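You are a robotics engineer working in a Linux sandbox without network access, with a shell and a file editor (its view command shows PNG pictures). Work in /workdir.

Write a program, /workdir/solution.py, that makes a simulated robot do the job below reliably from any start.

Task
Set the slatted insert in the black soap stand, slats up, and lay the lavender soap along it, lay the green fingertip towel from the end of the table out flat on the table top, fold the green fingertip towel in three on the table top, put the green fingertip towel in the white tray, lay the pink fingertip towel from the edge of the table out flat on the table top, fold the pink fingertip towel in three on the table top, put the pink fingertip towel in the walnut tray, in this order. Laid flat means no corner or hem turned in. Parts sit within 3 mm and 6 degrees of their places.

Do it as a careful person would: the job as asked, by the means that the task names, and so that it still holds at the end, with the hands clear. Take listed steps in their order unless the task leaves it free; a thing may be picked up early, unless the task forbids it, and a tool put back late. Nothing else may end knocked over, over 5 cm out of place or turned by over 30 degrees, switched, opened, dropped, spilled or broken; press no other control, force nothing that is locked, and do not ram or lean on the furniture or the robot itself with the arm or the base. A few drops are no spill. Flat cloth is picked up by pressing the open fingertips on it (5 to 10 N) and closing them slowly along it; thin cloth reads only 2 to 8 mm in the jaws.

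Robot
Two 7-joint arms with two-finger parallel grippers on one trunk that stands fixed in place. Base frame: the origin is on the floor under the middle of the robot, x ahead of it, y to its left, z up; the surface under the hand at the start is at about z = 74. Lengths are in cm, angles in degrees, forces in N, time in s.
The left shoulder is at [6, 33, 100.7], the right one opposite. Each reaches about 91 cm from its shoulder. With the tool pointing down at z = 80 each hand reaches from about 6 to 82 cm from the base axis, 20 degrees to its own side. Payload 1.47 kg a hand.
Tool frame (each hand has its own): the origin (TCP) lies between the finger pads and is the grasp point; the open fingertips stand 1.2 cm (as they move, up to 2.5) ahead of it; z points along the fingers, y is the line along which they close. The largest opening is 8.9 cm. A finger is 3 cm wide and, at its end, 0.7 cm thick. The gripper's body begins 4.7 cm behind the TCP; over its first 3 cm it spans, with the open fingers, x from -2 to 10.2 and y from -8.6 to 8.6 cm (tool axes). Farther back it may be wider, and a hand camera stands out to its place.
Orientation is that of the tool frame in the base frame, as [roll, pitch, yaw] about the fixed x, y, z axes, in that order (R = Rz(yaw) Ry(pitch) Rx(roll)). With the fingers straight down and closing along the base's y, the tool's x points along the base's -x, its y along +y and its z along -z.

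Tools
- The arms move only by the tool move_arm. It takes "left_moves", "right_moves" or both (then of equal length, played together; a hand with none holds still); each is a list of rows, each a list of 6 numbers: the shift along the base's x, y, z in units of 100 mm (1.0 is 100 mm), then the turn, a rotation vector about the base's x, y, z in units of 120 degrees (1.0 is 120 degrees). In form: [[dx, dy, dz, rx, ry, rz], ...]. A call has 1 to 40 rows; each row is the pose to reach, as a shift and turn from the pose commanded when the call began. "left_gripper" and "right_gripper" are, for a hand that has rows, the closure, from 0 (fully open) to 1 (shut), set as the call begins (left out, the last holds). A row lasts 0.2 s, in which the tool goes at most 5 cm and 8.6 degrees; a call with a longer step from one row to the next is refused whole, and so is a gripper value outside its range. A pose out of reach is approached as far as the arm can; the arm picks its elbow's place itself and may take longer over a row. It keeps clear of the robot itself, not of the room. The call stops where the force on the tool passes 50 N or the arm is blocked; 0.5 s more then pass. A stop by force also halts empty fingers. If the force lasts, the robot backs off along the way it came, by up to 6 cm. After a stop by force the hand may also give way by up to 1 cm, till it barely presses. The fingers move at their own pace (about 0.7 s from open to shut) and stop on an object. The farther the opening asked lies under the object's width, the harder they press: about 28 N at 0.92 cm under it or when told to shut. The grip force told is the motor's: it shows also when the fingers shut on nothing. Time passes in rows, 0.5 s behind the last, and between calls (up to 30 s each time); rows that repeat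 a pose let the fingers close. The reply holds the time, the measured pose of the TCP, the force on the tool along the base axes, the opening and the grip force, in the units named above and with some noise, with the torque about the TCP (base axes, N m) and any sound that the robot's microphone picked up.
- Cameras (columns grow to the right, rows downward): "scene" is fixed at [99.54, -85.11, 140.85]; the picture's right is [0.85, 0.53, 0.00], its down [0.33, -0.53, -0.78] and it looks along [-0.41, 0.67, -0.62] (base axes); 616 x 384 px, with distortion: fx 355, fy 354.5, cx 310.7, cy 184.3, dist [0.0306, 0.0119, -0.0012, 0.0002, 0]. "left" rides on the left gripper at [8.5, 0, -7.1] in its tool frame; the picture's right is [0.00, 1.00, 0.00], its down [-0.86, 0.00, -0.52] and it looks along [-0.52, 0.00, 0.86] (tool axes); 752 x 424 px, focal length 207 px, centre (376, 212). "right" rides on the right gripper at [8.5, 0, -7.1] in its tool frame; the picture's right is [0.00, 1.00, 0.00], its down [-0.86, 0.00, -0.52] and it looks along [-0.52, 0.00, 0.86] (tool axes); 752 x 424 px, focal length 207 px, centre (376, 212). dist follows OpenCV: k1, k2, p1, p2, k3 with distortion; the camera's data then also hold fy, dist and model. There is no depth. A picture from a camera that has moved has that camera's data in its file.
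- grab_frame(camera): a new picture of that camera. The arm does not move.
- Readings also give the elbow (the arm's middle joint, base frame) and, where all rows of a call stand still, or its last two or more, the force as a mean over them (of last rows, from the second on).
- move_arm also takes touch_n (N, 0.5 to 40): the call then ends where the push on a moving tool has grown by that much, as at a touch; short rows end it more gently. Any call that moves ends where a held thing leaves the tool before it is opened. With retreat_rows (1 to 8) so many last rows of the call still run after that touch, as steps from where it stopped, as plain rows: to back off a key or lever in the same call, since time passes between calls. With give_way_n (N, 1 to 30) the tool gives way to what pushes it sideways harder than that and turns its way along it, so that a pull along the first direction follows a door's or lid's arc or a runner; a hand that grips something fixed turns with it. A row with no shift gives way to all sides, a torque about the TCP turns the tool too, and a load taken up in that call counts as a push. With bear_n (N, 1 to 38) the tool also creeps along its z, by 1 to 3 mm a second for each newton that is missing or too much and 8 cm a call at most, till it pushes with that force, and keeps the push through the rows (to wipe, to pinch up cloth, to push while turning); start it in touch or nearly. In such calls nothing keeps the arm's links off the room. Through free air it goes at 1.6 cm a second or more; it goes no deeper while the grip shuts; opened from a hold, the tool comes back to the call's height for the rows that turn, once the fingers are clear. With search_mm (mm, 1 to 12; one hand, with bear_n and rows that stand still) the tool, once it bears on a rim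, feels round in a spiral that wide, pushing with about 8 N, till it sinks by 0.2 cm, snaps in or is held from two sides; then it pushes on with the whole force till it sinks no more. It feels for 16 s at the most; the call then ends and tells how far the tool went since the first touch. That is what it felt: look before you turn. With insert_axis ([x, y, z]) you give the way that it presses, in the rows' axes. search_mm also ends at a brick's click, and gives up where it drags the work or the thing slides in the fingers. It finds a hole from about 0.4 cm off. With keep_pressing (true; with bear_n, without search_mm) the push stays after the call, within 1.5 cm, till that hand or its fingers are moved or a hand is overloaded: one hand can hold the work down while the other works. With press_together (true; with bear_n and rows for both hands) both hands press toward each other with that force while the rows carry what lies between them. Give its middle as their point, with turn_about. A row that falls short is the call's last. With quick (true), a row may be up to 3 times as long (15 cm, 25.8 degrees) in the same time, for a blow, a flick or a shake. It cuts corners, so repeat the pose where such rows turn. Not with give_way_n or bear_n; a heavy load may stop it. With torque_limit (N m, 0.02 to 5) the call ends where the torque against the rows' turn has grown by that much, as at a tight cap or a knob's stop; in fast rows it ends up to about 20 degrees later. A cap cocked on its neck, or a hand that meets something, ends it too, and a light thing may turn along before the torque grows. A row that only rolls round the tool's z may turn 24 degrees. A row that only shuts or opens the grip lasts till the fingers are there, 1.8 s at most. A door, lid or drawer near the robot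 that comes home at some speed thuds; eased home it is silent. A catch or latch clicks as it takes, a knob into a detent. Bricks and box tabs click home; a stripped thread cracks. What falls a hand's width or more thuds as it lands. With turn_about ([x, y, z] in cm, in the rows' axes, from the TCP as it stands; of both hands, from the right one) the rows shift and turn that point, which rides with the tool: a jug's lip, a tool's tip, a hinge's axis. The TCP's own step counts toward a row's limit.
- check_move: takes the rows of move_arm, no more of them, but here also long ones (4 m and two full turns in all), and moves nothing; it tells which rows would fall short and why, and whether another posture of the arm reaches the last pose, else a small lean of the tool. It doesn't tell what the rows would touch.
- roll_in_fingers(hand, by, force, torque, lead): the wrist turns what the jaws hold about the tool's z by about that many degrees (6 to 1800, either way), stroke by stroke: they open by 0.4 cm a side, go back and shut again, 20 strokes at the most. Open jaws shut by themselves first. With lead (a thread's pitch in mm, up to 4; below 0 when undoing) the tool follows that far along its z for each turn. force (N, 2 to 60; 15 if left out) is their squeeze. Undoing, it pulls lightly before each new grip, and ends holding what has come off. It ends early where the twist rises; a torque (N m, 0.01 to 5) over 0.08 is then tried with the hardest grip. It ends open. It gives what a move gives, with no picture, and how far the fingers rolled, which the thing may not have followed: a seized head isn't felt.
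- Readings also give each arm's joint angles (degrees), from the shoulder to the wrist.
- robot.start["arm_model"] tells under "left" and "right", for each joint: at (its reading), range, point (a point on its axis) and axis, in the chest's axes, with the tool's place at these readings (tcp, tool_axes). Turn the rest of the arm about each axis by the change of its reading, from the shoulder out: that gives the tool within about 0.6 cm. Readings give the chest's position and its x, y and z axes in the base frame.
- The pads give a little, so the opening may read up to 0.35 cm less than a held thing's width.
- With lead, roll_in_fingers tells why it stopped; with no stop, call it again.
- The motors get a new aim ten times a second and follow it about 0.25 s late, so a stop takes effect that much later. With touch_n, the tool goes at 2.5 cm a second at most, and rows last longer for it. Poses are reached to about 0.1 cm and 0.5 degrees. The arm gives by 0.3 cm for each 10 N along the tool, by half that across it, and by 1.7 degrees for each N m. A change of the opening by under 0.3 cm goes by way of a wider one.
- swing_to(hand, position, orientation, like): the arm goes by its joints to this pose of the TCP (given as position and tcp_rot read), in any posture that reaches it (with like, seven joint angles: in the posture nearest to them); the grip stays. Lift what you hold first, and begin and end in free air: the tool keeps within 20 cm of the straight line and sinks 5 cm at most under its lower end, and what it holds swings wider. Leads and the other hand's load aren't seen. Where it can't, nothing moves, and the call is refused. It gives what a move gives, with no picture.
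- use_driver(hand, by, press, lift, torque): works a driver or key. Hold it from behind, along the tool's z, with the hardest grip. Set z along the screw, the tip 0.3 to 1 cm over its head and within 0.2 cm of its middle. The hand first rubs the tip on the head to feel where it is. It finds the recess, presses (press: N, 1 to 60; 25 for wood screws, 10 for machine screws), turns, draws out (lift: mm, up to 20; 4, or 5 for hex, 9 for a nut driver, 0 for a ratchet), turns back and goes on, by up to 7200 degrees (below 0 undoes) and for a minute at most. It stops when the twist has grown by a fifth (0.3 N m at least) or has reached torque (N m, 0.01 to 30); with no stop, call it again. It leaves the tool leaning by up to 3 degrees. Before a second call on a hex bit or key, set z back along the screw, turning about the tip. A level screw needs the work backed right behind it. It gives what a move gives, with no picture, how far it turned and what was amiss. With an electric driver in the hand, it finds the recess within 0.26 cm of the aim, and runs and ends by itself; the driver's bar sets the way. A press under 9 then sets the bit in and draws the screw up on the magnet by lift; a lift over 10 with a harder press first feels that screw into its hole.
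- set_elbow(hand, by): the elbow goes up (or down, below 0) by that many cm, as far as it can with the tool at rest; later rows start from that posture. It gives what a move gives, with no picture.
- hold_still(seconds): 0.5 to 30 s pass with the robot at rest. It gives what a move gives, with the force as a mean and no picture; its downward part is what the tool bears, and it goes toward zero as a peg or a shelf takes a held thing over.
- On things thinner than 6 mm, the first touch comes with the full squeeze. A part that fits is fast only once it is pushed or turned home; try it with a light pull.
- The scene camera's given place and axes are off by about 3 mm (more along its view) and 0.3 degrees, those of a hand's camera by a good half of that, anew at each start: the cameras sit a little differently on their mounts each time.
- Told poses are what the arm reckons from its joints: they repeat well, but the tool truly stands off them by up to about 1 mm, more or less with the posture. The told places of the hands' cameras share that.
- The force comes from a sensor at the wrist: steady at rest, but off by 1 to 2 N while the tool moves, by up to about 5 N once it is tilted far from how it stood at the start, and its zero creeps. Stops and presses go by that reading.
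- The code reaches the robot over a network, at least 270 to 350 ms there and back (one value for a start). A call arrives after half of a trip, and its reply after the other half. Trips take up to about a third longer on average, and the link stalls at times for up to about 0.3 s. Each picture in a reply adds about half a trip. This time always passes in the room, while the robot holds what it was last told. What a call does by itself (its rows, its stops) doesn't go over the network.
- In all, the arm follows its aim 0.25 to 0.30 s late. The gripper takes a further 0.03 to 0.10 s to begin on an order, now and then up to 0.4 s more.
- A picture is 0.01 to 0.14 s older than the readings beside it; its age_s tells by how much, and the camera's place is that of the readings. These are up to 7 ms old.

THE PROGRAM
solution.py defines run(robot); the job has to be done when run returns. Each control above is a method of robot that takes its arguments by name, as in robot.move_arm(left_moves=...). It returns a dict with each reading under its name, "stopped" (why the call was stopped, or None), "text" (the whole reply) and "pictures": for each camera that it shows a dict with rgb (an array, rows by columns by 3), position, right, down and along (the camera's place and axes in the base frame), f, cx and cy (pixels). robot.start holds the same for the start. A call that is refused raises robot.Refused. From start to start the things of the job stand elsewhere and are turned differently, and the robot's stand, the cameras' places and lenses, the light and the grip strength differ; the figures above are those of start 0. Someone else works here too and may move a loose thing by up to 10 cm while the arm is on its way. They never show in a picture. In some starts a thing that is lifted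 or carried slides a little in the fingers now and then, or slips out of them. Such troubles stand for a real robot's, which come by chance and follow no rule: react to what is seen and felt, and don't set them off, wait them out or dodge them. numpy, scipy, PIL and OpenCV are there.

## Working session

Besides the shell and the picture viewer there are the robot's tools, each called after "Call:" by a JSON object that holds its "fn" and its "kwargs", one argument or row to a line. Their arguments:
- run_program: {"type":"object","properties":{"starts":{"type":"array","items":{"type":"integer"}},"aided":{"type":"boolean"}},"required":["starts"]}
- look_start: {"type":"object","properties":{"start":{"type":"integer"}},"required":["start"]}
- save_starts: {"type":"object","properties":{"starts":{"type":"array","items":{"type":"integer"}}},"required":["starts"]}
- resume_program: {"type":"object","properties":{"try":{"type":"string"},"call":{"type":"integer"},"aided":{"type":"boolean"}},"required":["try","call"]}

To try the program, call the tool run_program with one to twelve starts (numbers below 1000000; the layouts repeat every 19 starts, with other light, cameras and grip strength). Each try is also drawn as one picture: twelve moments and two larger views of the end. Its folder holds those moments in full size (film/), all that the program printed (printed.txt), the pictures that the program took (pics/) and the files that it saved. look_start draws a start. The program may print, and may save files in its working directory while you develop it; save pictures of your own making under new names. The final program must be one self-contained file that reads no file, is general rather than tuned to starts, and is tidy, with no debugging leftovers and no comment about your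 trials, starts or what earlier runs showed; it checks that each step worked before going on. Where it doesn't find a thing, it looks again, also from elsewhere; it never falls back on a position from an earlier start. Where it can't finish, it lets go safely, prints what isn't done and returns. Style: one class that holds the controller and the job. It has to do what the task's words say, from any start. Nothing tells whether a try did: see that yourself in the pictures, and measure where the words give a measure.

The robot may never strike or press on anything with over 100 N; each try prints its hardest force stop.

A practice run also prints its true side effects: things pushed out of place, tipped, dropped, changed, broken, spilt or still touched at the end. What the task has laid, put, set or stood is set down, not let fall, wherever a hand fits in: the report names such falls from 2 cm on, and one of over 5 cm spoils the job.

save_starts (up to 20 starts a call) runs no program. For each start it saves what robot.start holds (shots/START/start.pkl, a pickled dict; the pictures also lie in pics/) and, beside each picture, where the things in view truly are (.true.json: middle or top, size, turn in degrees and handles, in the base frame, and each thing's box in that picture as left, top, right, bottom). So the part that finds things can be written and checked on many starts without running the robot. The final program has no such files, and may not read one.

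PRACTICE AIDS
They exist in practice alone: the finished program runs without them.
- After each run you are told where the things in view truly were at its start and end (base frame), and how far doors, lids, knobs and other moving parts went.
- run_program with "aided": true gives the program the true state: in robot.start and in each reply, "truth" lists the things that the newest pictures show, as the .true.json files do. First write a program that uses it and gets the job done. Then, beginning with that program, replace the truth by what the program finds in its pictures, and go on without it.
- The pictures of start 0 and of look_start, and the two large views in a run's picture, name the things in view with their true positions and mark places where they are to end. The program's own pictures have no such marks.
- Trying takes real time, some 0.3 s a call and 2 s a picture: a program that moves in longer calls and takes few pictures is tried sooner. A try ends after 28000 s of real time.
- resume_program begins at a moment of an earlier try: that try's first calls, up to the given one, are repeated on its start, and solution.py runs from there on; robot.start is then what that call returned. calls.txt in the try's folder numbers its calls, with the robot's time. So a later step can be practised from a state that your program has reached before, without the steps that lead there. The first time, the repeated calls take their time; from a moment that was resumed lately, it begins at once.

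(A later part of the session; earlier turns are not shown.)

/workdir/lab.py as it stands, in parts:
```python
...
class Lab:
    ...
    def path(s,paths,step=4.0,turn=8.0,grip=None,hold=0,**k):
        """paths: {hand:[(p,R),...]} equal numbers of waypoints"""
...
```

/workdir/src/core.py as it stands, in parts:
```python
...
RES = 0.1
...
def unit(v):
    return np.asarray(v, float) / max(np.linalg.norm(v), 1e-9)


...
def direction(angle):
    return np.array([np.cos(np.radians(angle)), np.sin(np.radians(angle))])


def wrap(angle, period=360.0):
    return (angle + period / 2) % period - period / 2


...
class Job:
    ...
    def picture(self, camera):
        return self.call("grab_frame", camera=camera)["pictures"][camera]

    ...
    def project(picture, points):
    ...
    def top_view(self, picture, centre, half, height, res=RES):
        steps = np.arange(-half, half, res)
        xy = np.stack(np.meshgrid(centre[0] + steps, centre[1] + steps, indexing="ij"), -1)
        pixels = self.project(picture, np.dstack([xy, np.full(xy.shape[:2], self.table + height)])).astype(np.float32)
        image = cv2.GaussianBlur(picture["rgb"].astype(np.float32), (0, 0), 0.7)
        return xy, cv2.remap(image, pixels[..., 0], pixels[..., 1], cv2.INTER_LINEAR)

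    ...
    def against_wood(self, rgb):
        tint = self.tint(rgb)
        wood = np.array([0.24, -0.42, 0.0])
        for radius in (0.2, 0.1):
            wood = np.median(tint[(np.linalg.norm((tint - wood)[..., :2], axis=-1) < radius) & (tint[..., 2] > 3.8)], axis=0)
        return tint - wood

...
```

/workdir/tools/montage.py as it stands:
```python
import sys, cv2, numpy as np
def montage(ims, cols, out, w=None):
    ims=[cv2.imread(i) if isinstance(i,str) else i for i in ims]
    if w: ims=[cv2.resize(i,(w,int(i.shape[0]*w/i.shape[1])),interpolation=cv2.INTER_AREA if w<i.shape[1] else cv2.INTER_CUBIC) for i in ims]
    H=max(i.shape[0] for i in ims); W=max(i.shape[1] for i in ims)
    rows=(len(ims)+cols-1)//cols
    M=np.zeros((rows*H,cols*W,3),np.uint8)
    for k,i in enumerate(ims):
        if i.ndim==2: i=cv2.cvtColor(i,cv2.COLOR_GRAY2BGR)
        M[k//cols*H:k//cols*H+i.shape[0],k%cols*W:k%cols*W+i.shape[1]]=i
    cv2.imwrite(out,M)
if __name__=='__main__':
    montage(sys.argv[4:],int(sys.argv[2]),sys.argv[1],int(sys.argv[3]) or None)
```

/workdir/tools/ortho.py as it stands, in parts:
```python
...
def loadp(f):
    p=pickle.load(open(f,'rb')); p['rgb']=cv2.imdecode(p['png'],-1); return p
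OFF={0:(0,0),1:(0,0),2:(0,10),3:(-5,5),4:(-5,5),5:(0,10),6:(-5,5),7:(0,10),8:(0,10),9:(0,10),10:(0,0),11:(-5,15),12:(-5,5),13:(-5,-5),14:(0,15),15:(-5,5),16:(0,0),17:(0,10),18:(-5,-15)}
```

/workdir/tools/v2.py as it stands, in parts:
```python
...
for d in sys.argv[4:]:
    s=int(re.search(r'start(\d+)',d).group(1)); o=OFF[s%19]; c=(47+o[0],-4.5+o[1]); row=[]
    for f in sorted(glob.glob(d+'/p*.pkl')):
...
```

Call:
{"fn": "run_program", "kwargs": {
  "starts": [0,1,3,5,8,11,16,18],
  "aided": true
}}

```text
start 0: the program ran to its end; ended at 94 s after 60 calls; force stops 0; side effects: none; picture: runs/008_start0/film.png
truly, at the start (base frame, cm): slatted insert middle [81.0, 1.1, 74.8], turned 19.0 degrees; lavender soap middle [64.5, -19.9, 75.1], turned -33.0 degrees; fingertip towel middle [63.7, 25.4, 76.5], its own corners [[68.5, 24.6, 74.3], [63.5, 16.5, 74.3], [56.8, 17.4, 74.3], [71.7, 29.7, 74.3]], 23% lying open; table top top [70.0, -30.5, 74.0], turned -90.0 degrees; tray white top [54.7, -52.9, 74.6], turned -2.0 degrees; fingertip towel middle [40.0, 23.2, 76.0], its own corners [[43.3, 30.8, 74.3], [49.0, 22.9, 74.3], [28.0, 18.2, 74.3], [41.1, 28.5, 76.7]], 34% lying open; tray walnut top [48.0, -33.2, 74.6], turned 2.0 degrees; walnut tray middle [48.0, -33.2, 75.3], turned 2.0 degrees; soap stand middle [67.0, -8.5, 74.9], turned -90.0 degrees; white tray middle [54.7, -52.9, 75.3], turned -2.0 degrees
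truly, at the end (base frame, cm): slatted insert middle [67.0, -8.4, 75.8], turned 90.0 degrees; lavender soap middle [67.0, -8.4, 77.8], turned 90.0 degrees; fingertip towel middle [63.7, 25.4, 76.5], its own corners [[68.5, 24.6, 74.3], [63.5, 16.5, 74.3], [56.8, 17.4, 74.3], [71.7, 29.7, 74.3]], 23% lying open; table top top [70.0, -30.5, 74.0], turned -90.0 degrees; tray white top [54.7, -52.9, 74.6], turned -2.0 degrees; fingertip towel middle [40.0, 23.2, 76.0], its own corners [[43.3, 30.8, 74.3], [49.0, 22.9, 74.3], [28.0, 18.2, 74.3], [41.1, 28.5, 76.7]], 34% lying open; tray walnut top [48.0, -33.2, 74.6], turned 2.0 degrees; soap stand middle [67.0, -8.5, 74.9], turned -90.0 degrees; walnut tray middle [48.0, -33.2, 75.3], turned 2.0 degrees

start 1: the program ran to its end; ended at 100 s after 60 calls; force stops 0; side effects: none; picture: runs/008_start1/film.png
truly, at the start (base frame, cm): slatted insert middle [58.0, -18.4, 74.8], turned 95.0 degrees; lavender soap middle [72.3, 10.1, 75.1], turned 106.0 degrees; fingertip towel middle [63.7, 25.3, 76.5], its own corners [[68.6, 24.5, 74.3], [63.5, 16.4, 74.3], [56.8, 17.4, 74.3], [71.7, 29.6, 74.3]], 23% lying open; table top top [70.0, -30.5, 74.0], turned -90.0 degrees; tray white top [51.9, -54.0, 74.6], turned 0.0 degrees; fingertip towel middle [40.0, 23.2, 76.0], its own corners [[43.3, 30.8, 74.3], [49.0, 22.9, 74.3], [28.0, 18.2, 74.3], [41.1, 28.4, 76.7]], 34% lying open; tray walnut top [49.9, -34.3, 74.6], turned -5.0 degrees; walnut tray middle [49.9, -34.3, 75.3], turned -5.0 degrees; soap stand middle [67.0, -8.5, 74.9], turned -90.0 degrees; white tray middle [51.9, -54.0, 75.3], turned 0.0 degrees
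truly, at the end (base frame, cm): slatted insert middle [67.0, -8.5, 75.8], turned 90.0 degrees; lavender soap middle [67.0, -8.5, 77.8], turned -90.0 degrees; fingertip towel middle [63.7, 25.3, 76.5], its own corners [[68.6, 24.5, 74.3], [63.5, 16.4, 74.3], [56.8, 17.4, 74.3], [71.7, 29.6, 74.3]], 23% lying open; table top top [70.0, -30.5, 74.0], turned -90.0 degrees; tray white top [51.9, -54.0, 74.6], turned 0.0 degrees; fingertip towel middle [40.0, 23.2, 76.0], its own corners [[43.3, 30.8, 74.3], [49.0, 22.9, 74.3], [28.0, 18.2, 74.3], [41.1, 28.4, 76.7]], 34% lying open; tray walnut top [49.9, -34.3, 74.6], turned -5.0 degrees; soap stand middle [67.0, -8.5, 74.9], turned -90.0 degrees; walnut tray middle [49.9, -34.3, 75.3], turned -5.0 degrees

start 3: the program ran to its end; ended at 94 s after 60 calls; force stops 0; side effects: none; picture: runs/008_start3/film.png
truly, at the start (base frame, cm): slatted insert middle [79.4, 11.5, 74.8], turned 10.0 degrees; lavender soap middle [70.8, -9.5, 75.1], turned 151.0 degrees; fingertip towel middle [58.7, 30.4, 76.5], its own corners [[63.5, 29.6, 74.3], [58.5, 21.5, 74.3], [51.8, 22.4, 74.3], [66.7, 34.7, 74.3]], 23% lying open; table top top [65.0, -25.5, 74.0], turned -90.0 degrees; tray white top [49.1, -48.5, 74.6], turned -5.0 degrees; fingertip towel middle [35.0, 28.2, 76.0], its own corners [[38.3, 35.8, 74.3], [44.0, 27.9, 74.3], [23.0, 23.2, 74.3], [36.1, 33.5, 76.7]], 34% lying open; tray walnut top [44.9, -28.6, 74.6], turned 1.0 degrees; soap stand middle [62.0, -3.5, 74.9], turned -90.0 degrees; walnut tray middle [44.9, -28.6, 75.3], turned 1.0 degrees
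truly, at the end (base frame, cm): slatted insert middle [62.0, -3.5, 75.8], turned -90.0 degrees; lavender soap middle [62.1, -3.5, 77.8], turned -90.0 degrees; fingertip towel middle [58.7, 30.4, 76.5], its own corners [[63.5, 29.6, 74.3], [58.5, 21.5, 74.3], [51.8, 22.4, 74.3], [66.7, 34.7, 74.3]], 23% lying open; table top top [65.0, -25.5, 74.0], turned -90.0 degrees; tray white top [49.1, -48.5, 74.6], turned -5.0 degrees; fingertip towel middle [35.0, 28.2, 76.0], its own corners [[38.3, 35.8, 74.3], [44.0, 27.9, 74.3], [23.0, 23.2, 74.3], [36.1, 33.5, 76.7]], 34% lying open; soap stand middle [62.0, -3.5, 74.9], turned -90.0 degrees; walnut tray middle [44.9, -28.6, 75.3], turned 1.0 degrees

start 5: the program ran to its end; ended at 116 s after 64 calls; force stops 0; side effects: none; picture: runs/008_start5/film.png
truly, at the start (base frame, cm): slatted insert middle [61.6, 18.2, 74.8], turned -45.0 degrees; lavender soap middle [76.0, 10.2, 75.1], turned 77.0 degrees; fingertip towel middle [63.7, 35.3, 76.5], its own corners [[68.6, 34.5, 74.3], [63.5, 26.4, 74.3], [56.8, 27.4, 74.3], [71.7, 39.6, 74.3]], 23% lying open; table top top [70.0, -20.5, 74.0], turned -90.0 degrees; tray white top [52.7, -42.6, 74.6], turned 3.0 degrees; fingertip towel middle [40.0, 33.2, 76.0], its own corners [[43.3, 40.8, 74.3], [49.0, 32.9, 74.3], [28.0, 28.2, 74.3], [41.1, 38.4, 76.7]], 34% lying open; tray walnut top [50.4, -22.9, 74.6], turned 7.0 degrees; walnut tray middle [50.4, -22.9, 75.3], turned 7.0 degrees; soap stand middle [67.0, 1.5, 74.9], turned -90.0 degrees
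truly, at the end (base frame, cm): slatted insert middle [67.0, 1.5, 75.8], turned -90.0 degrees; lavender soap middle [76.0, 10.2, 75.1], turned 77.0 degrees; fingertip towel middle [79.9, 37.3, 75.9], its own corners [[83.9, 34.7, 74.3], [78.3, 25.6, 74.9], [70.7, 39.2, 74.3], [88.8, 46.0, 74.4]], 27% lying open; table top top [70.0, -20.5, 74.0], turned -90.0 degrees; tray white top [52.7, -42.6, 74.6], turned 3.0 degrees; fingertip towel middle [62.2, 40.7, 75.4], its own corners [[66.4, 53.1, 74.7], [71.1, 44.2, 74.3], [61.6, 28.0, 74.3], [54.8, 42.9, 74.9]], 43% lying open; tray walnut top [50.4, -22.9, 74.6], turned 7.0 degrees; soap stand middle [67.0, 1.5, 74.9], turned -90.0 degrees; walnut tray middle [50.4, -22.9, 75.3], turned 7.0 degrees; white tray middle [52.7, -42.6, 75.3], turned 3.0 degrees

start 8: the program ran to its end; ended at 102 s after 64 calls; force stops 0; side effects: none; picture: runs/008_start8/film.png
truly, at the start (base frame, cm): slatted insert middle [81.8, 9.1, 74.8], turned -71.0 degrees; lavender soap middle [60.2, 12.8, 75.1], turned 88.0 degrees; fingertip towel middle [63.7, 35.4, 76.5], its own corners [[68.5, 34.6, 74.3], [63.5, 26.5, 74.3], [56.8, 27.4, 74.3], [71.7, 39.7, 74.3]], 23% lying open; table top top [70.0, -20.5, 74.0], turned -90.0 degrees; tray white top [53.1, -43.8, 74.6], turned 0.0 degrees; fingertip towel middle [44.6, 33.1, 75.9], its own corners [[48.1, 40.7, 74.3], [54.2, 32.7, 74.3], [32.6, 30.2, 74.3], [41.7, 46.8, 74.3]], 40% lying open; tray walnut top [51.0, -23.2, 74.6], turned -6.0 degrees; soap stand middle [67.0, 1.5, 74.9], turned -90.0 degrees; walnut tray middle [51.0, -23.2, 75.3], turned -6.0 degrees
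truly, at the end (base frame, cm): slatted insert middle [81.8, 9.1, 74.8], turned -71.0 degrees; lavender soap middle [60.2, 8.2, 75.1], turned 79.0 degrees; fingertip towel middle [59.5, 33.3, 76.2], its own corners [[63.5, 27.3, 74.3], [53.3, 24.4, 74.3], [52.8, 33.4, 74.5], [69.2, 33.2, 74.3]], 27% lying open; table top top [70.0, -20.5, 74.0], turned -90.0 degrees; tray white top [53.1, -43.8, 74.6], turned 0.0 degrees; fingertip towel middle [45.0, 33.2, 75.7], its own corners [[48.2, 40.9, 74.3], [52.2, 33.7, 74.7], [34.1, 27.2, 74.3], [41.7, 46.9, 74.3]], 41% lying open; tray walnut top [51.0, -23.2, 74.6], turned -6.0 degrees; soap stand middle [66.5, 1.6, 74.9], turned -90.0 degrees; walnut tray middle [51.0, -23.2, 75.3], turned -6.0 degrees; white tray middle [53.1, -43.8, 75.3], turned 0.0 degrees

start 11: the program ran to its end; ended at 70 s after 48 calls; force stops 0; side effects: none; picture: runs/008_start11/film.png
truly, at the start (base frame, cm): slatted insert middle [52.8, 18.9, 74.8], turned 79.0 degrees; lavender soap middle [52.6, -2.9, 75.1], turned -159.0 degrees; fingertip towel middle [58.7, 40.4, 76.5], its own corners [[63.5, 39.6, 74.3], [58.5, 31.5, 74.3], [51.8, 32.4, 74.3], [66.7, 44.7, 74.3]], 23% lying open; table top top [65.0, -15.5, 74.0], turned -90.0 degrees; tray white top [48.6, -38.6, 74.6], turned -2.0 degrees; fingertip towel middle [35.0, 38.2, 76.0], its own corners [[38.3, 45.8, 74.3], [44.0, 37.9, 74.3], [23.0, 33.2, 74.3], [36.1, 43.5, 76.7]], 34% lying open; tray walnut top [45.7, -18.3, 74.6], turned 2.0 degrees; walnut tray middle [45.7, -18.3, 75.3], turned 2.0 degrees; soap stand middle [62.0, 6.5, 74.9], turned -90.0 degrees
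truly, at the end (base frame, cm): slatted insert middle [62.0, 6.5, 75.8], turned 90.0 degrees; lavender soap middle [62.0, 6.4, 77.8], turned 90.0 degrees; fingertip towel middle [58.7, 40.4, 76.5], its own corners [[63.5, 39.6, 74.3], [58.5, 31.5, 74.3], [51.8, 32.4, 74.3], [66.7, 44.7, 74.3]], 23% lying open; table top top [65.0, -15.5, 74.0], turned -90.0 degrees; tray white top [48.6, -38.6, 74.6], turned -2.0 degrees; fingertip towel middle [35.0, 38.2, 76.0], its own corners [[38.3, 45.8, 74.3], [44.0, 37.9, 74.3], [23.0, 33.2, 74.3], [36.1, 43.5, 76.7]], 34% lying open; tray walnut top [45.7, -18.3, 74.6], turned 2.0 degrees; soap stand middle [62.0, 6.5, 74.9], turned -90.0 degrees; walnut tray middle [45.7, -18.3, 75.3], turned 2.0 degrees; white tray middle [48.6, -38.6, 75.3], turned -2.0 degrees

start 16: the program ran to its end; ended at 78 s after 48 calls; force stops 0; side effects: none; picture: runs/008_start16/film.png
truly, at the start (base frame, cm): slatted insert middle [57.8, 4.4, 74.8], turned -104.0 degrees; lavender soap middle [71.4, -23.4, 75.1], turned -45.0 degrees; fingertip towel middle [63.7, 25.4, 76.5], its own corners [[68.5, 24.6, 74.3], [63.5, 16.5, 74.3], [56.8, 17.4, 74.3], [71.7, 29.7, 74.3]], 23% lying open; table top top [70.0, -30.5, 74.0], turned -90.0 degrees; tray white top [49.0, -53.4, 74.6], turned -8.0 degrees; fingertip towel middle [44.2, 26.4, 76.0], its own corners [[47.2, 34.3, 74.3], [53.9, 25.6, 74.3], [31.8, 23.1, 74.3], [45.5, 31.4, 75.5]], 35% lying open; tray walnut top [47.3, -31.2, 74.6], turned -5.0 degrees; white tray middle [49.0, -53.4, 75.3], turned -8.0 degrees; blue pyjama top middle [67.4, -84.9, 76.9], its own corners (two of the hem, then the upper outer ends) [[72.2, -86.9, 74.2], [65.7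, -86.4, 74.1], [58.9, -87.0, 74.1], [73.9, -81.2, 74.1]], the middle of its top edge [61.9, -83.5, 76.2], 20% lying open
truly, at the end (base frame, cm): slatted insert middle [67.0, -8.5, 75.8], turned -90.0 degrees; lavender soap middle [67.0, -8.5, 77.8], turned 90.0 degrees; fingertip towel middle [63.7, 25.4, 76.5], its own corners [[68.5, 24.6, 74.3], [63.5, 16.5, 74.3], [56.8, 17.4, 74.3], [71.7, 29.7, 74.3]], 23% lying open; table top top [70.0, -30.5, 74.0], turned -90.0 degrees; tray white top [49.0, -53.4, 74.6], turned -8.0 degrees; fingertip towel middle [44.2, 26.4, 76.0], its own corners [[47.2, 34.3, 74.3], [53.9, 25.6, 74.3], [31.8, 23.1, 74.3], [45.5, 31.4, 75.5]], 35% lying open; tray walnut top [47.3, -31.2, 74.6], turned -5.0 degrees; soap stand middle [67.0, -8.5, 74.9], turned -90.0 degrees; walnut tray middle [47.3, -31.2, 75.3], turned -5.0 degrees

start 18: the program ran to its end; ended at 80 s after 48 calls; force stops 0; side effects: none; picture: runs/008_start18/film.png
truly, at the start (base frame, cm): slatted insert middle [57.6, -6.4, 74.8], turned 76.0 degrees; lavender soap middle [71.3, -34.7, 75.1], turned -65.0 degrees; fingertip towel middle [58.7, 10.4, 76.5], its own corners [[63.6, 9.6, 74.3], [58.5, 1.5, 74.3], [51.8, 2.4, 74.3], [66.7, 14.7, 74.3]], 23% lying open; table top top [65.0, -45.5, 74.0], turned -90.0 degrees; tray white top [48.5, -67.9, 74.6], turned 4.0 degrees; fingertip towel middle [35.0, 8.2, 76.0], its own corners [[38.3, 15.8, 74.3], [44.0, 7.9, 74.3], [23.0, 3.2, 74.3], [36.1, 13.5, 76.7]], 34% lying open; tray walnut top [43.1, -49.1, 74.6], turned -4.0 degrees; walnut tray middle [43.1, -49.1, 75.3], turned -4.0 degrees; soap stand middle [62.0, -23.5, 74.9], turned -90.0 degrees
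truly, at the end (base frame, cm): slatted insert middle [55.9, -11.8, 74.8], turned 82.0 degrees; lavender soap middle [62.0, -23.5, 76.1], turned 90.0 degrees; fingertip towel middle [58.7, 10.4, 76.5], its own corners [[63.6, 9.6, 74.3], [58.5, 1.5, 74.3], [51.8, 2.4, 74.3], [66.7, 14.7, 74.3]], 23% lying open; table top top [65.0, -45.5, 74.0], turned -90.0 degrees; tray white top [48.5, -67.9, 74.6], turned 4.0 degrees; fingertip towel middle [35.0, 8.2, 76.0], its own corners [[38.3, 15.8, 74.3], [44.0, 7.9, 74.3], [23.0, 3.2, 74.3], [36.1, 13.5, 76.7]], 34% lying open; tray walnut top [43.1, -49.1, 74.6], turned -4.0 degrees; soap stand middle [62.0, -23.5, 74.9], turned -90.0 degrees; walnut tray middle [43.1, -49.1, 75.3], turned -4.0 degrees
```

```bash
cd /workdir && cut -c1-200 runs/008_start18/log.txt | sed -n 9,27p; echo; cut -c1-200 runs/008_start0/log.txt | sed -n 9,42p | grep -v pic; grep -h plan runs/008_start{5,8}/log.txt; python3 - <<'E'
import sys,glob; sys.path.insert(0,'tools')
from ortho import *; from montage import montage
fs=sorted(glob.glob('runs/008_start11/p*.pkl')); print([f[-13:] for f in fs])
ims=[loadp(f)['rgb'][:,:,::-1].copy() for f in fs]
montage([ims[k] for k in (0,1,2,3)]+[ims[k] for k in (4,7)],2,'view/a.png')
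E
```

```text
[   13  12.8 #8] slatted insert plan right 76.0 0 False
[   15  16.9 #9] run<<module> 10 L[42.0, 18.6, 25.0] F[-0.2, 0.3, 0.0] g8.88 R[57.6, -6.5, 7.9] F[0.3, 0.0, 0.1] g8.88 
[   16  16.9 #10] pic right run<<module><_run_code []
[   19  19.4 #11] run<<module> 1 R[57.8, -6.4, 3.4] F[0.4, 0.1, 0.0] g7.4 
[   21  21.6 #12] run<<module> 6 R[57.5, -6.4, 0.6] F[0.5, 0.0, 0.4] g7.4 
[   24  24.3 #13] run<<module> 3 R[57.5, -6.4, 0.6] F[1.2, 0.0, 1.7] g5.6 
[   26  25.8 #14] run<<module> 3 R[57.5, -6.3, 6.5] F[0.2, -0.2, -0.4] g5.6 
[   28  28.2 #15] run<<module> 6 R[53.0, -23.6, 6.6] F[0.2, 0.3, 0.1] g4.6 stopped in row 6 (right hand): the held thing left the tool; the commanded pose is now the measured one
[   29  28.2 #16] pic right run<<module><_run_code []
[   31  30.6 #17] run<<module> 5 R[62.0, -32.5, 6.6] F[0.2, 0.0, 0.0] g4.6 
[   31  30.6 #18] pic right run<<module><_run_code []
[   34  33.3 #19] run<<module> 6 R[62.0, -23.5, 3.5] F[0.1, -0.2, 0.4] g4.6 
[   35  33.3 #20] pic right run<<module><_run_code []
[   37  36.8 #21] run<<module> 13 R[62.1, -23.5, 1.6] F[-0.4, -0.1, 0.9] g4.6 stopped in row 11 (right hand): the force on the tool changed by as much as was asked; the commanded pose now lies on the 
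[   39  38.3 #22] run<<module> 3 R[62.1, -23.5, 1.6] F[-0.4, 0.0, 0.5] g4.6 
[   40  38.3 #23] pic right run<<module><_run_code []
[   42  40.5 #24] run<<module> 3 R[62.0, -23.5, 1.6] F[-0.1, 0.0, 0.0] g6.8 
[   43  42.0 #25] run<<module> 2 R[61.9, -23.5, 9.1] F[-0.1, -0.1, 0.0] g6.8 
[   44  43.9 #26] run<<module> 3 R[61.9, -23.5, 9.0] F[0.0, -0.1, 0.1] g8.88 

[   13  12.8 #8] slatted insert plan right 19.000000000000007 30 True
[   17  17.8 #9] run<<module> 12 L[42.0, 33.5, 25.0] F[0.3, 0.1, 0.0] g8.88 R[81.7, 1.2, 8.1] F[-0.3, -0.2, 0.0] g8.88 
[   19  20.4 #11] run<<module> 2 R[81.6, 1.4, 3.1] F[-0.2, -0.1, -0.2] g7.41 
[   21  22.2 #12] run<<module> 5 R[81.7, 1.3, 0.9] F[0.0, -0.2, 0.0] g7.41 
[   23  24.1 #13] run<<module> 3 R[81.7, 1.3, 0.8] F[-0.1, 0.0, -0.5] g5.6 
[   24  25.7 #14] run<<module> 3 R[81.6, 1.3, 6.8] F[0.2, 0.3, -0.3] g5.6 
[   28  29.4 #15] run<<module> 14 R[49.0, -4.5, 1.7] F[0.1, 0.0, 0.1] g5.6 
[   32  32.0 #17] run<<module> 5 R[49.1, -4.5, 0.9] F[0.1, -0.1, 0.4] g5.6 stopped in row 5 (right hand): the force on the tool changed by as much as was asked; the commanded pose now lies on the row'
[   33  33.6 #18] run<<module> 3 R[49.0, -4.5, 0.8] F[0.1, 0.1, -0.1] g7.2 
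[   34  35.1 #19] run<<module> 2 R[49.0, -4.4, 9.0] F[0.0, 0.1, -0.5] g7.2 
[   35  35.1 #20] slatted insert plan right 0.0 0 False
[   36  37.3 #21] run<<module> 4 L[42.0, 33.5, 25.0] F[-0.2, -0.1, -0.2] g8.88 R[48.4, -4.6, 8.1] F[0.1, 0.1, -0.3] g8.88 
[   38  39.1 #23] run<<module> 2 R[48.4, -4.6, 3.1] F[0.0, -0.2, -0.5] g7.41 
[   40  41.2 #24] run<<module> 6 R[48.4, -4.6, 0.6] F[0.3, 0.0, -0.1] g7.41 
[   41  43.0 #25] run<<module> 3 R[48.4, -4.6, 0.6] F[0.4, 0.0, 0.0] g5.6 
[   43  44.5 #26] run<<module> 3 R[48.4, -4.7, 6.6] F[-0.2, -0.1, -0.2] g5.6 
[   46  47.5 #27] run<<module> 11 R[58.0, -8.4, 6.7] F[0.0, -0.5, -0.5] g5.6 
[   49  50.1 #29] run<<module> 5 R[67.0, -17.6, 6.5] F[-0.3, -0.3, -0.7] g5.6 
[   52  52.6 #31] run<<module> 6 R[67.0, -8.5, 3.4] F[0.2, -0.6, -0.3] g5.6 
[   56  55.6 #33] run<<module> 12 R[67.0, -8.5, 1.9] F[0.1, 0.1, -0.5] g5.6 stopped in row 8 (right hand): the force on the tool changed by as much as was asked; the commanded pose now lies on the row
[   58  57.0 #34] run<<module> 3 R[67.0, -8.5, 1.9] F[0.5, -0.3, -0.2] g5.6 
[   60  59.2 #36] run<<module> 3 R[67.0, -8.5, 1.9] F[0.4, 0.3, -0.5] g6.8 
[   61  60.5 #37] run<<module> 2 R[66.9, -8.5, 8.9] F[0.1, 0.1, -0.9] g6.8 
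[   62  62.1 #38] run<<module> 3 R[67.0, -8.5, 9.0] F[0.0, -0.1, -0.5] g8.88 
[   63  62.1 #39] slatted insert {'name': 'slatted insert', 'centre': [67.0, -8.4, 75.8], 'size': [10.0, 5.6, 1.7], 'yaw': 90.0, 'tilt': 0, 'foot_top_z': [75.0, 76.7]} {'name': 'soap stand', 'centre':
[   13  12.6 #8] slatted insert plan left -45.0 0 False
[   45  42.7 #28] lavender soap plan left -103.0 99 True
[  112  70.8 #40] lavender soap plan left -103.0 99 True
[  159  93.3 #52] lavender soap plan left -103.0 99 True
[   13  13.3 #8] slatted insert plan left -71.0 99 True
[   64  38.8 #20] slatted insert plan left -71.0 99 True
[   76  51.9 #32] slatted insert plan left -71.0 99 True
[  106  67.1 #44] lavender soap plan left -106.99999999999999 0 False
['p004_left.pkl', '005_right.pkl', 'p007_left.pkl', '008_right.pkl', 'p010_left.pkl', 'p016_left.pkl', 'p018_left.pkl', 'p020_left.pkl', 'p023_left.pkl', 'p027_left.pkl', 'p030_left.pkl', 'p036_left.pkl', 'p038_left.pkl', 'p040_left.pkl', 'p043_left.pkl', 'p047_left.pkl']
```

View /workdir/view/a.png

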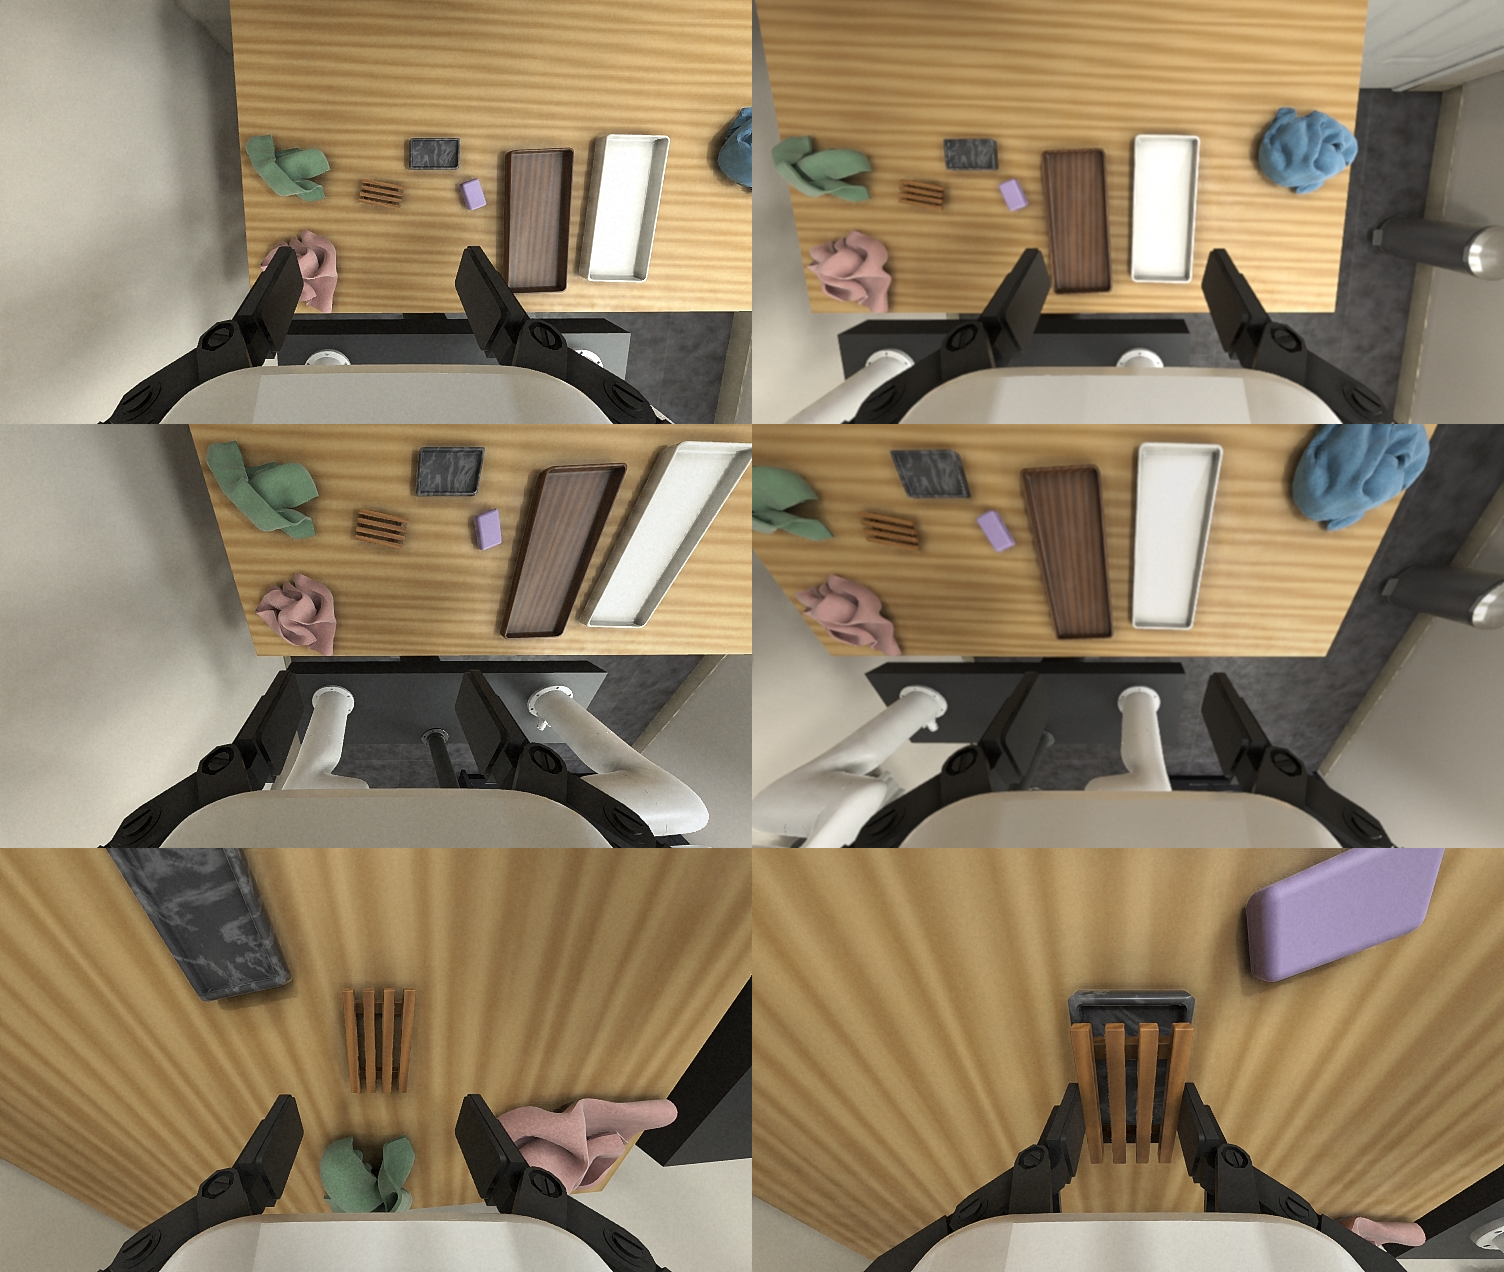

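```bash
cd /workdir && python3 - <<'E'
import sys,glob; sys.path.insert(0,'tools')
from ortho import *; from montage import montage
ims=[]
for s,ks in ((11,(5,6,9,10,13,15)),(16,(4,6,7,9,13,15))):
    fs=sorted(glob.glob(f'runs/008_start{s}/p*.pkl'))
    for k in ks: ims.append(cv2.resize(loadp(fs[k])['rgb'][40:340,226:526,::-1].copy(),None,fx=1.25,fy=1.25,interpolation=cv2.INTER_CUBIC))
montage(ims,4,'view/a.png')
E
```

```text
(no output)
```

View /workdir/view/a.png

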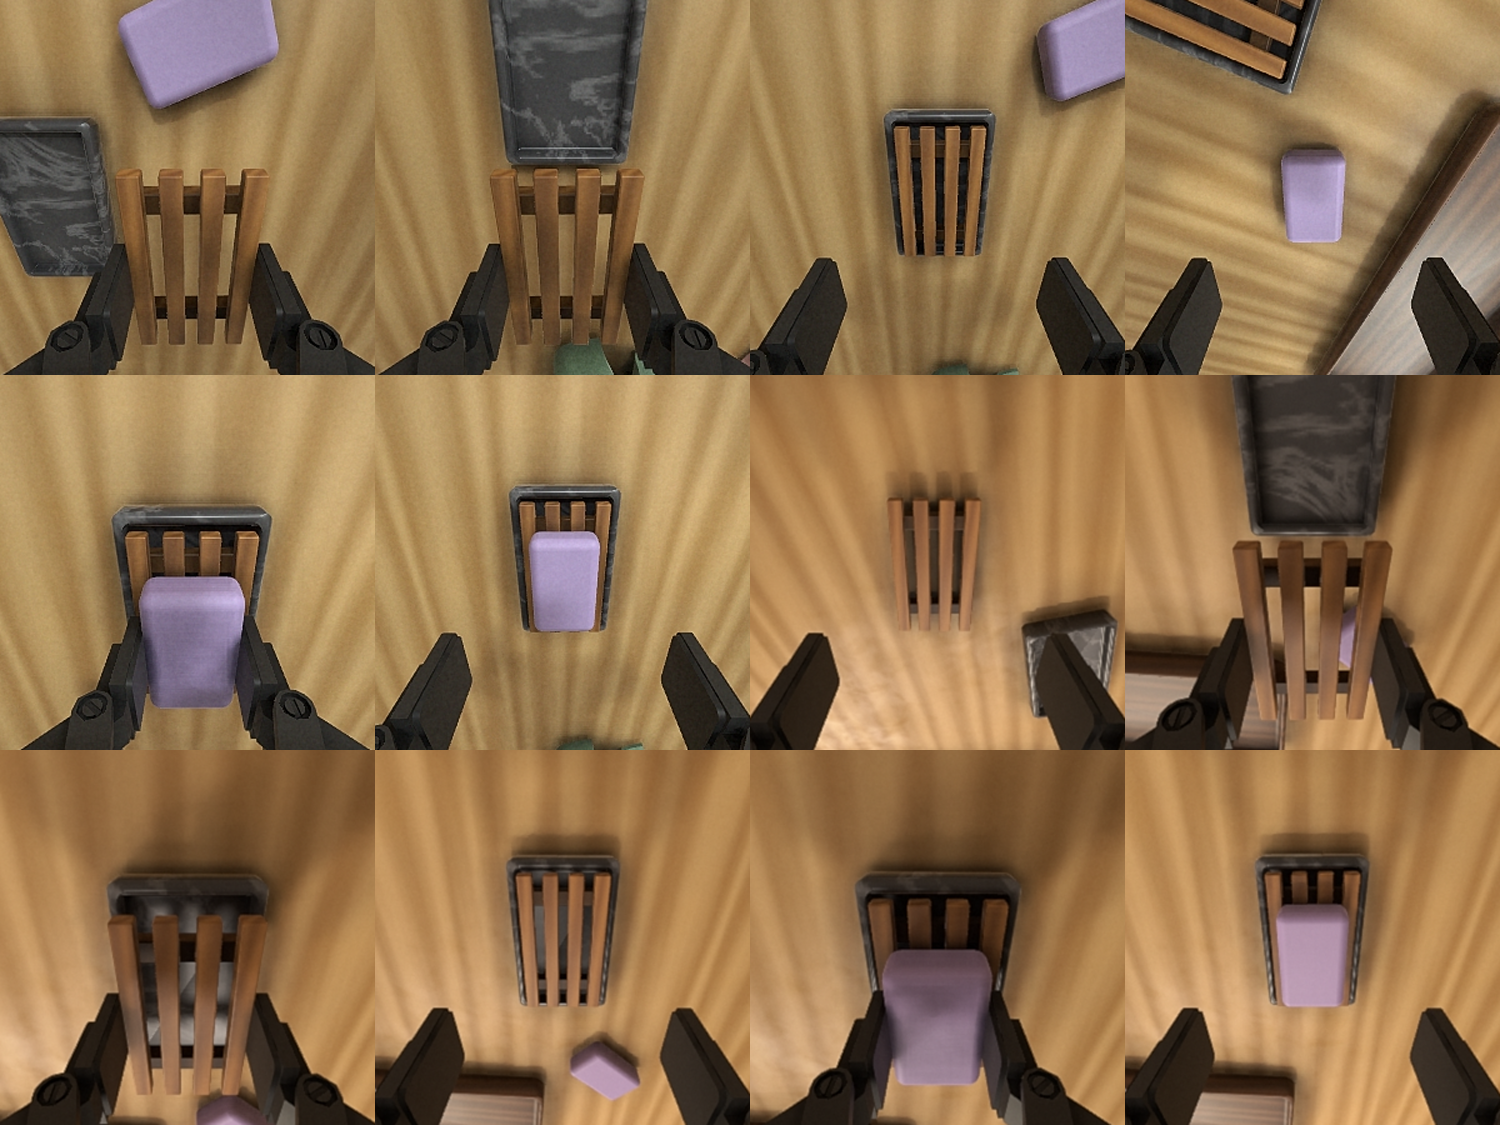

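```bash
cd /workdir && cat > src/eye.py <<'E'
import sys; sys.path.insert(0,'/workdir/src')
from core import *
import itertools
THINGS = {
    "stand": dict(size=(11.5, 7.1, 1.8), colour=(-0.17, 0.33, -0.65), round=0.35),
    "insert": dict(size=(10.0, 5.6, 1.7), colour=(0.17, -0.12, -0.54), round=0.05),
    "soap": dict(size=(6.8, 4.2, 2.2), colour=(-0.08, 0.63, 0.05), round=0.6),
    "walnut tray": dict(size=(34.5, 14.5, 2.6), colour=(0.15, 0.12, -0.6), round=0.3),
    "white tray": dict(size=(34.5, 14.5, 2.6), colour=(-0.22, 0.38, 0.5), round=0.3)}
E
python3 - <<'E'
import sys,glob; sys.path.insert(0,'tools'); sys.path.insert(0,'src')
from ortho import loadp,OFF
from eye import *
J=Job.__new__(Job); J.table=74
N={'stand':'soap stand','insert':'slatted insert','soap':'lavender soap','walnut tray':'walnut tray','white tray':'white tray'}
acc={k:[] for k in N}
for d in sorted(glob.glob('runs/008*')):
    for f in sorted(glob.glob(d+'/p*.pkl'))[:5]:
        p=loadp(f); xy,rgb=J.top_view(p,(60,-10),60,1.2,0.25); t=J.against_wood(rgb)
        for k,n in N.items():
            for q in p['truth']:
                if q['name']==n:
                    u=(xy-q['centre'][:2])@direction(q['yaw']); v=(xy-q['centre'][:2])@direction(q['yaw']+90)
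                    m=(abs(u)<q['size'][0]/2-.7)&(abs(v)<q['size'][1]/2-.7)&(rgb.sum(-1)>0)
                    if m.sum()>50: acc[k].append(np.r_[np.median(t[m],0),t[m].std(0)])
np.set_printoptions(precision=2,suppress=True,linewidth=150)
for k,a in acc.items():
    a=np.array(a); print(k,len(a)); print(np.percentile(a,[3,15,50,85,97],axis=0))
E
```

```text
stand 14
[[-0.21  0.21 -1.06  0.01  0.01  0.13]
 [-0.2   0.29 -0.64  0.01  0.01  0.16]
 [-0.19  0.38 -0.47  0.01  0.01  0.3 ]
 [-0.16  0.4   0.02  0.03  0.04  0.41]
 [-0.09  0.42  0.13  0.05  0.09  0.43]]
insert 34
[[ 0.03 -0.14 -0.73  0.03  0.04  0.2 ]
 [ 0.07 -0.12 -0.6   0.03  0.07  0.23]
 [ 0.14 -0.06 -0.56  0.05  0.11  0.32]
 [ 0.16  0.06 -0.48  0.08  0.14  0.51]
 [ 0.17  0.16 -0.26  0.1   0.17  0.67]]
soap 25
[[-0.11  0.24 -1.53  0.    0.    0.01]
 [-0.1   0.56 -0.01  0.    0.01  0.02]
 [-0.09  0.61  0.08  0.01  0.01  0.03]
 [-0.08  0.64  0.13  0.01  0.01  0.09]
 [-0.08  0.66  0.18  0.05  0.1   0.61]]
walnut tray 36
[[-0.06  0.18 -0.5   0.02  0.03  0.17]
 [-0.04  0.2  -0.48  0.02  0.03  0.2 ]
 [-0.02  0.24 -0.36  0.05  0.06  0.31]
 [ 0.03  0.27 -0.25  0.06  0.08  0.42]
 [ 0.06  0.29 -0.19  0.1   0.09  0.58]]
white tray 18
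[[-0.26  0.26 -0.12  0.01  0.02  0.12]
 [-0.23  0.33  0.46  0.01  0.02  0.16]
 [-0.21  0.39  0.58  0.02  0.04  0.22]
 [-0.19  0.44  0.61  0.04  0.07  0.3 ]
 [-0.13  0.47  0.72  0.06  0.07  0.53]]
```

```bash
cd /workdir && cat > src/eye.py <<'E'
import sys; sys.path.insert(0,'/workdir/src')
from core import *
import itertools
SIZE = {"stand": (11.5, 7.1, 1.8), "insert": (10.0, 5.6, 1.7), "soap": (6.8, 4.2, 2.2),
        "walnut tray": (34.5, 14.5, 2.6), "white tray": (34.5, 14.5, 2.6)}
TINT = {"stand": (-0.19, 0.36, -0.65), "insert": (0.13, -0.04, -0.58), "soap": (-0.09, 0.62, 0.08),
        "walnut tray": (0.02, 0.2, -0.5), "white tray": (-0.22, 0.39, 0.55)}
SPREAD = {"stand": (0.1, 0.18, 0.6), "insert": (0.11, 0.2, 0.35), "soap": (0.09, 0.16, 0.4),
        "walnut tray": (0.13, 0.17, 0.5), "white tray": (0.1, 0.18, 0.45)}
ROUND = {"stand": 0.3, "insert": 0.05, "soap": 0.6, "walnut tray": 0.3, "white tray": 0.3}

class Eye(Job):
    def top_view(self, picture, centre, half, height, res=RES):
        steps = np.arange(-half, half, res)
        xy = np.stack(np.meshgrid(centre[0] + steps, centre[1] + steps, indexing="ij"), -1)
        pixels = self.project(picture, np.dstack([xy, np.full(xy.shape[:2], self.table + height)])).astype(np.float32)
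        image = cv2.GaussianBlur(picture["rgb"].astype(np.float32), (0, 0), 0.7)
        down, aside = np.indices(image.shape[:2])
        down, aside = (down - picture["cy"]) / picture["f"], np.abs(aside - picture["cx"]) / picture["f"]
        inner = picture["gap"] / 24 - 0.03
        image[(down > 0.7) | ((down > 0.03 + picture["gap"] / 80) & (aside > inner) & (aside < inner + 0.1 + down))] = np.nan
        return xy, cv2.remap(image, pixels[..., 0], pixels[..., 1], cv2.INTER_LINEAR, borderValue=[np.nan] * 3)

    def find(self, picture, thing, centre, half):
        length, width, height = SIZE[thing]
        xy, rgb = self.top_view(picture, centre, half, 0.6 * height, 0.3)
        like = np.nan_to_num(np.exp(-0.5 * np.sum(((self.against_wood(rgb) - TINT[thing]) / SPREAD[thing]) ** 2, -1)))
        like[xy[..., 0] < self.edge] = 0
        steps = np.arange(-int(length / 0.4) - 8, int(length / 0.4) + 9) * 0.3
        grid = np.stack(np.meshgrid(steps, steps, indexing="ij"), -1)
        best = (0, None)
        for angle in range(-90, 90, 5):
            out = np.maximum(np.abs(grid @ direction(angle)) - length / 2, np.abs(grid @ direction(angle + 90)) - width / 2)
            inside, around = out < 0, (out > 0.3) & (out < 2)
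            score = cv2.filter2D(like, -1, inside / inside.sum() - around / around.sum(), borderType=cv2.BORDER_CONSTANT)
            k = np.unravel_index(np.argmax(score), score.shape)
            if score[k] > best[0]:
                best = (score[k], np.r_[xy[k], angle])
        return best

    @staticmethod
    def blocks(thing):
        length, width, height = SIZE[thing]
        blocks = [(0, width, 0)]
        if thing == "insert":
            blocks = [(y, 0.9, 0.9) for y in np.linspace(0.45 - width / 2, width / 2 - 0.45, 4)]
        radius = ROUND[thing]
        ball = np.array([unit(v) for v in itertools.product((-2, -1, 0, 1, 2), repeat=3)]) * radius
        return [(np.array(list(itertools.product((radius - length / 2, length / 2 - radius),
                                                 (y - w / 2 + radius, y + w / 2 - radius),
                                                 (foot + radius, height - radius))))[:, None] + ball).reshape(-1, 3) for y, w, foot in blocks]

    def fit(self, picture, thing, place, foot=0.0, span=0.9):
        image = np.sqrt(cv2.GaussianBlur(picture["rgb"].astype(np.float32), (0, 0), 0.8) + 4)
        image = image @ np.float32([[1, -1, 0], [0, -1, 1], [0.15, 0.15, 0.15]]).T
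        def pixels(points, places):
            c, s = direction(places[:, 2:3])
            return self.project(picture, np.stack([places[:, :1] + c * points[:, 0] - s * points[:, 1],
                                                   places[:, 1:2] + s * points[:, 0] + c * points[:, 1],
                                                   0 * c + points[:, 2] + self.table + foot], -1)).astype(np.float32)
        for step in (span / 6, span / 18, 0.015):
            points, normals = [], []
            for block in self.blocks(thing):
                seen = pixels(block, place[None])[0]
                hull = cv2.convexHull(seen, returnPoints=False)[:, 0]
                for a, b in zip(hull, np.roll(hull, -1)):
                    count = int(np.linalg.norm(seen[b] - seen[a]) / 2.5 + 0.5)
                    points += [block[a] + (block[b] - block[a]) * (k + 0.5) / count for k in range(count)]
                    normals += [unit(seen[b] - seen[a])[::-1] * [1.2, -1.2]] * count
            places = place + np.array(list(itertools.product(range(-6, 7), range(-6, 7), range(-4, 5)))) * [step, step, 14 * step]
            at, normals = pixels(np.array(points), places), np.float32(normals)
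            jump = cv2.remap(image, at + normals, None, cv2.INTER_LINEAR) - cv2.remap(image, at - normals, None, cv2.INTER_LINEAR)
            score = np.sqrt(np.linalg.norm(jump, axis=-1)).mean(1)
            place = places[np.argmax(score)]
        return place, score.max()
E
cat > tools/t_find.py <<'E'
import sys,glob,time,re; sys.path.insert(0,'tools'); sys.path.insert(0,'src')
from ortho import loadp,OFF
from eye import *
J=Eye.__new__(Eye); J.table=74
N={'stand':'soap stand','insert':'slatted insert','soap':'lavender soap','walnut tray':'walnut tray','white tray':'white tray'}
np.set_printoptions(precision=2,suppress=True,linewidth=170)
for d in sorted(glob.glob('runs/008*')):
    s=int(re.search(r'start(\d+)',d).group(1)); J.edge=27.5+OFF[s][0]
    P=[loadp(f) for f in sorted(glob.glob(d+'/p*.pkl'))[:4]]; T={q['name']:q for p in P for q in p['truth']}
    t0=time.time(); line=''
    for k,n in N.items():
        line+=k[:5]+': '
        for p in P[:2]:
            p['gap']=8.88; sc,pl=J.find(p,k,(60,-20),62)
            q=T.get(n)
            line+=f"{sc:.2f}/{np.linalg.norm(pl[:2]-q['centre'][:2]):.1f}/{wrap(pl[2]-q['yaw'],180):.0f} " if q else f"{sc:.2f}? "
    print(s,line,round(time.time()-t0,1))
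E
python3 tools/t_find.py
```

```text
0 stand: 0.80? 0.90? inser: 0.31/0.4/1 0.28/3.1/-89 soap: 0.87/0.3/3 0.94/0.3/3 walnu: 0.32/2.8/-2 0.48/2.7/-2 white: 0.69? 0.74?  3.6
1 stand: 0.77? 0.89? inser: 0.29/60.9/-5 0.49/0.3/0 soap: 0.87/0.4/4 0.89/0.3/-1 walnu: 0.31/3.0/0 0.46/2.4/0 white: 0.74? 0.69?  3.5
11 stand: 0.86/0.1/0 0.89/0.1/0 inser: 0.40/42.6/11 0.44/0.4/1 soap: 0.84/0.2/-1 0.93/0.2/-1 walnu: 0.28/2.9/3 0.48/1.8/3 white: 0.73/0.8/2 0.83/0.3/2  3.5
16 stand: 0.79? 0.89? inser: 0.38/0.9/-1 0.36/0.4/-1 soap: 0.87/0.1/0 0.93/0.4/0 walnu: 0.37/2.5/0 0.50/2.4/0 white: 0.74? 0.64?  3.4
18 stand: 0.54/0.6/0 0.87/0.2/0 inser: 0.36/33.3/-81 0.37/0.3/-1 soap: 0.78/0.8/0 0.93/0.5/0 walnu: 0.32/3.4/4 0.25/23.4/-86 white: 0.34? 0.73?  3.8
3 stand: 0.78? 0.89? inser: 0.33/28.1/75 0.30/50.6/-20 soap: 0.87/0.5/-1 0.94/0.4/-1 walnu: 0.33/2.2/-1 0.53/2.5/-1 white: 0.73/1.7/0 0.65/0.5/0  3.7
5 stand: 0.84? 0.89? inser: 0.41/0.6/5 0.36/1.1/5 soap: 0.84/0.4/3 0.89/0.2/3 walnu: 0.35/2.3/-2 0.46/1.4/-2 white: 0.69/1.3/2 0.70/0.2/-3  3.5
8 stand: 0.84? 0.90? inser: 0.39/0.6/6 0.27/2.5/71 soap: 0.89/0.5/2 0.91/0.8/2 walnu: 0.34/2.7/1 0.52/2.2/1 white: 0.74/0.4/0 0.80/0.4/0  3.6
```

```bash
cd /workdir && python3 - <<'E'
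import sys,glob,time,re; sys.path.insert(0,'tools'); sys.path.insert(0,'src')
from ortho import loadp,OFF
from montage import montage
from eye import *
J=Eye.__new__(Eye); J.table=74
ims=[]
for s,k in ((3,1),(18,0),(1,0)):
    p=loadp(sorted(glob.glob(f'runs/008_start{s}/p*.pkl'))[k]); p['gap']=8.88
    xy,rgb=J.top_view(p,np.array([58,-15])+OFF[s],55,1.0,0.3); t=J.against_wood(rgb)
    sl=(slice(300,60,-1),slice(None,None,-1))
    ims+=[np.nan_to_num(rgb)[sl][...,::-1].astype('u1').copy()]+[cv2.applyColorMap(np.clip(np.nan_to_num(t[...,c][sl])*g+128,0,255).astype('u1'),cv2.COLORMAP_TURBO) for c,g in ((0,400),(1,250),(2,120))]
montage(ims,4,'view/a.png')
E
```

```text
(no output)
```

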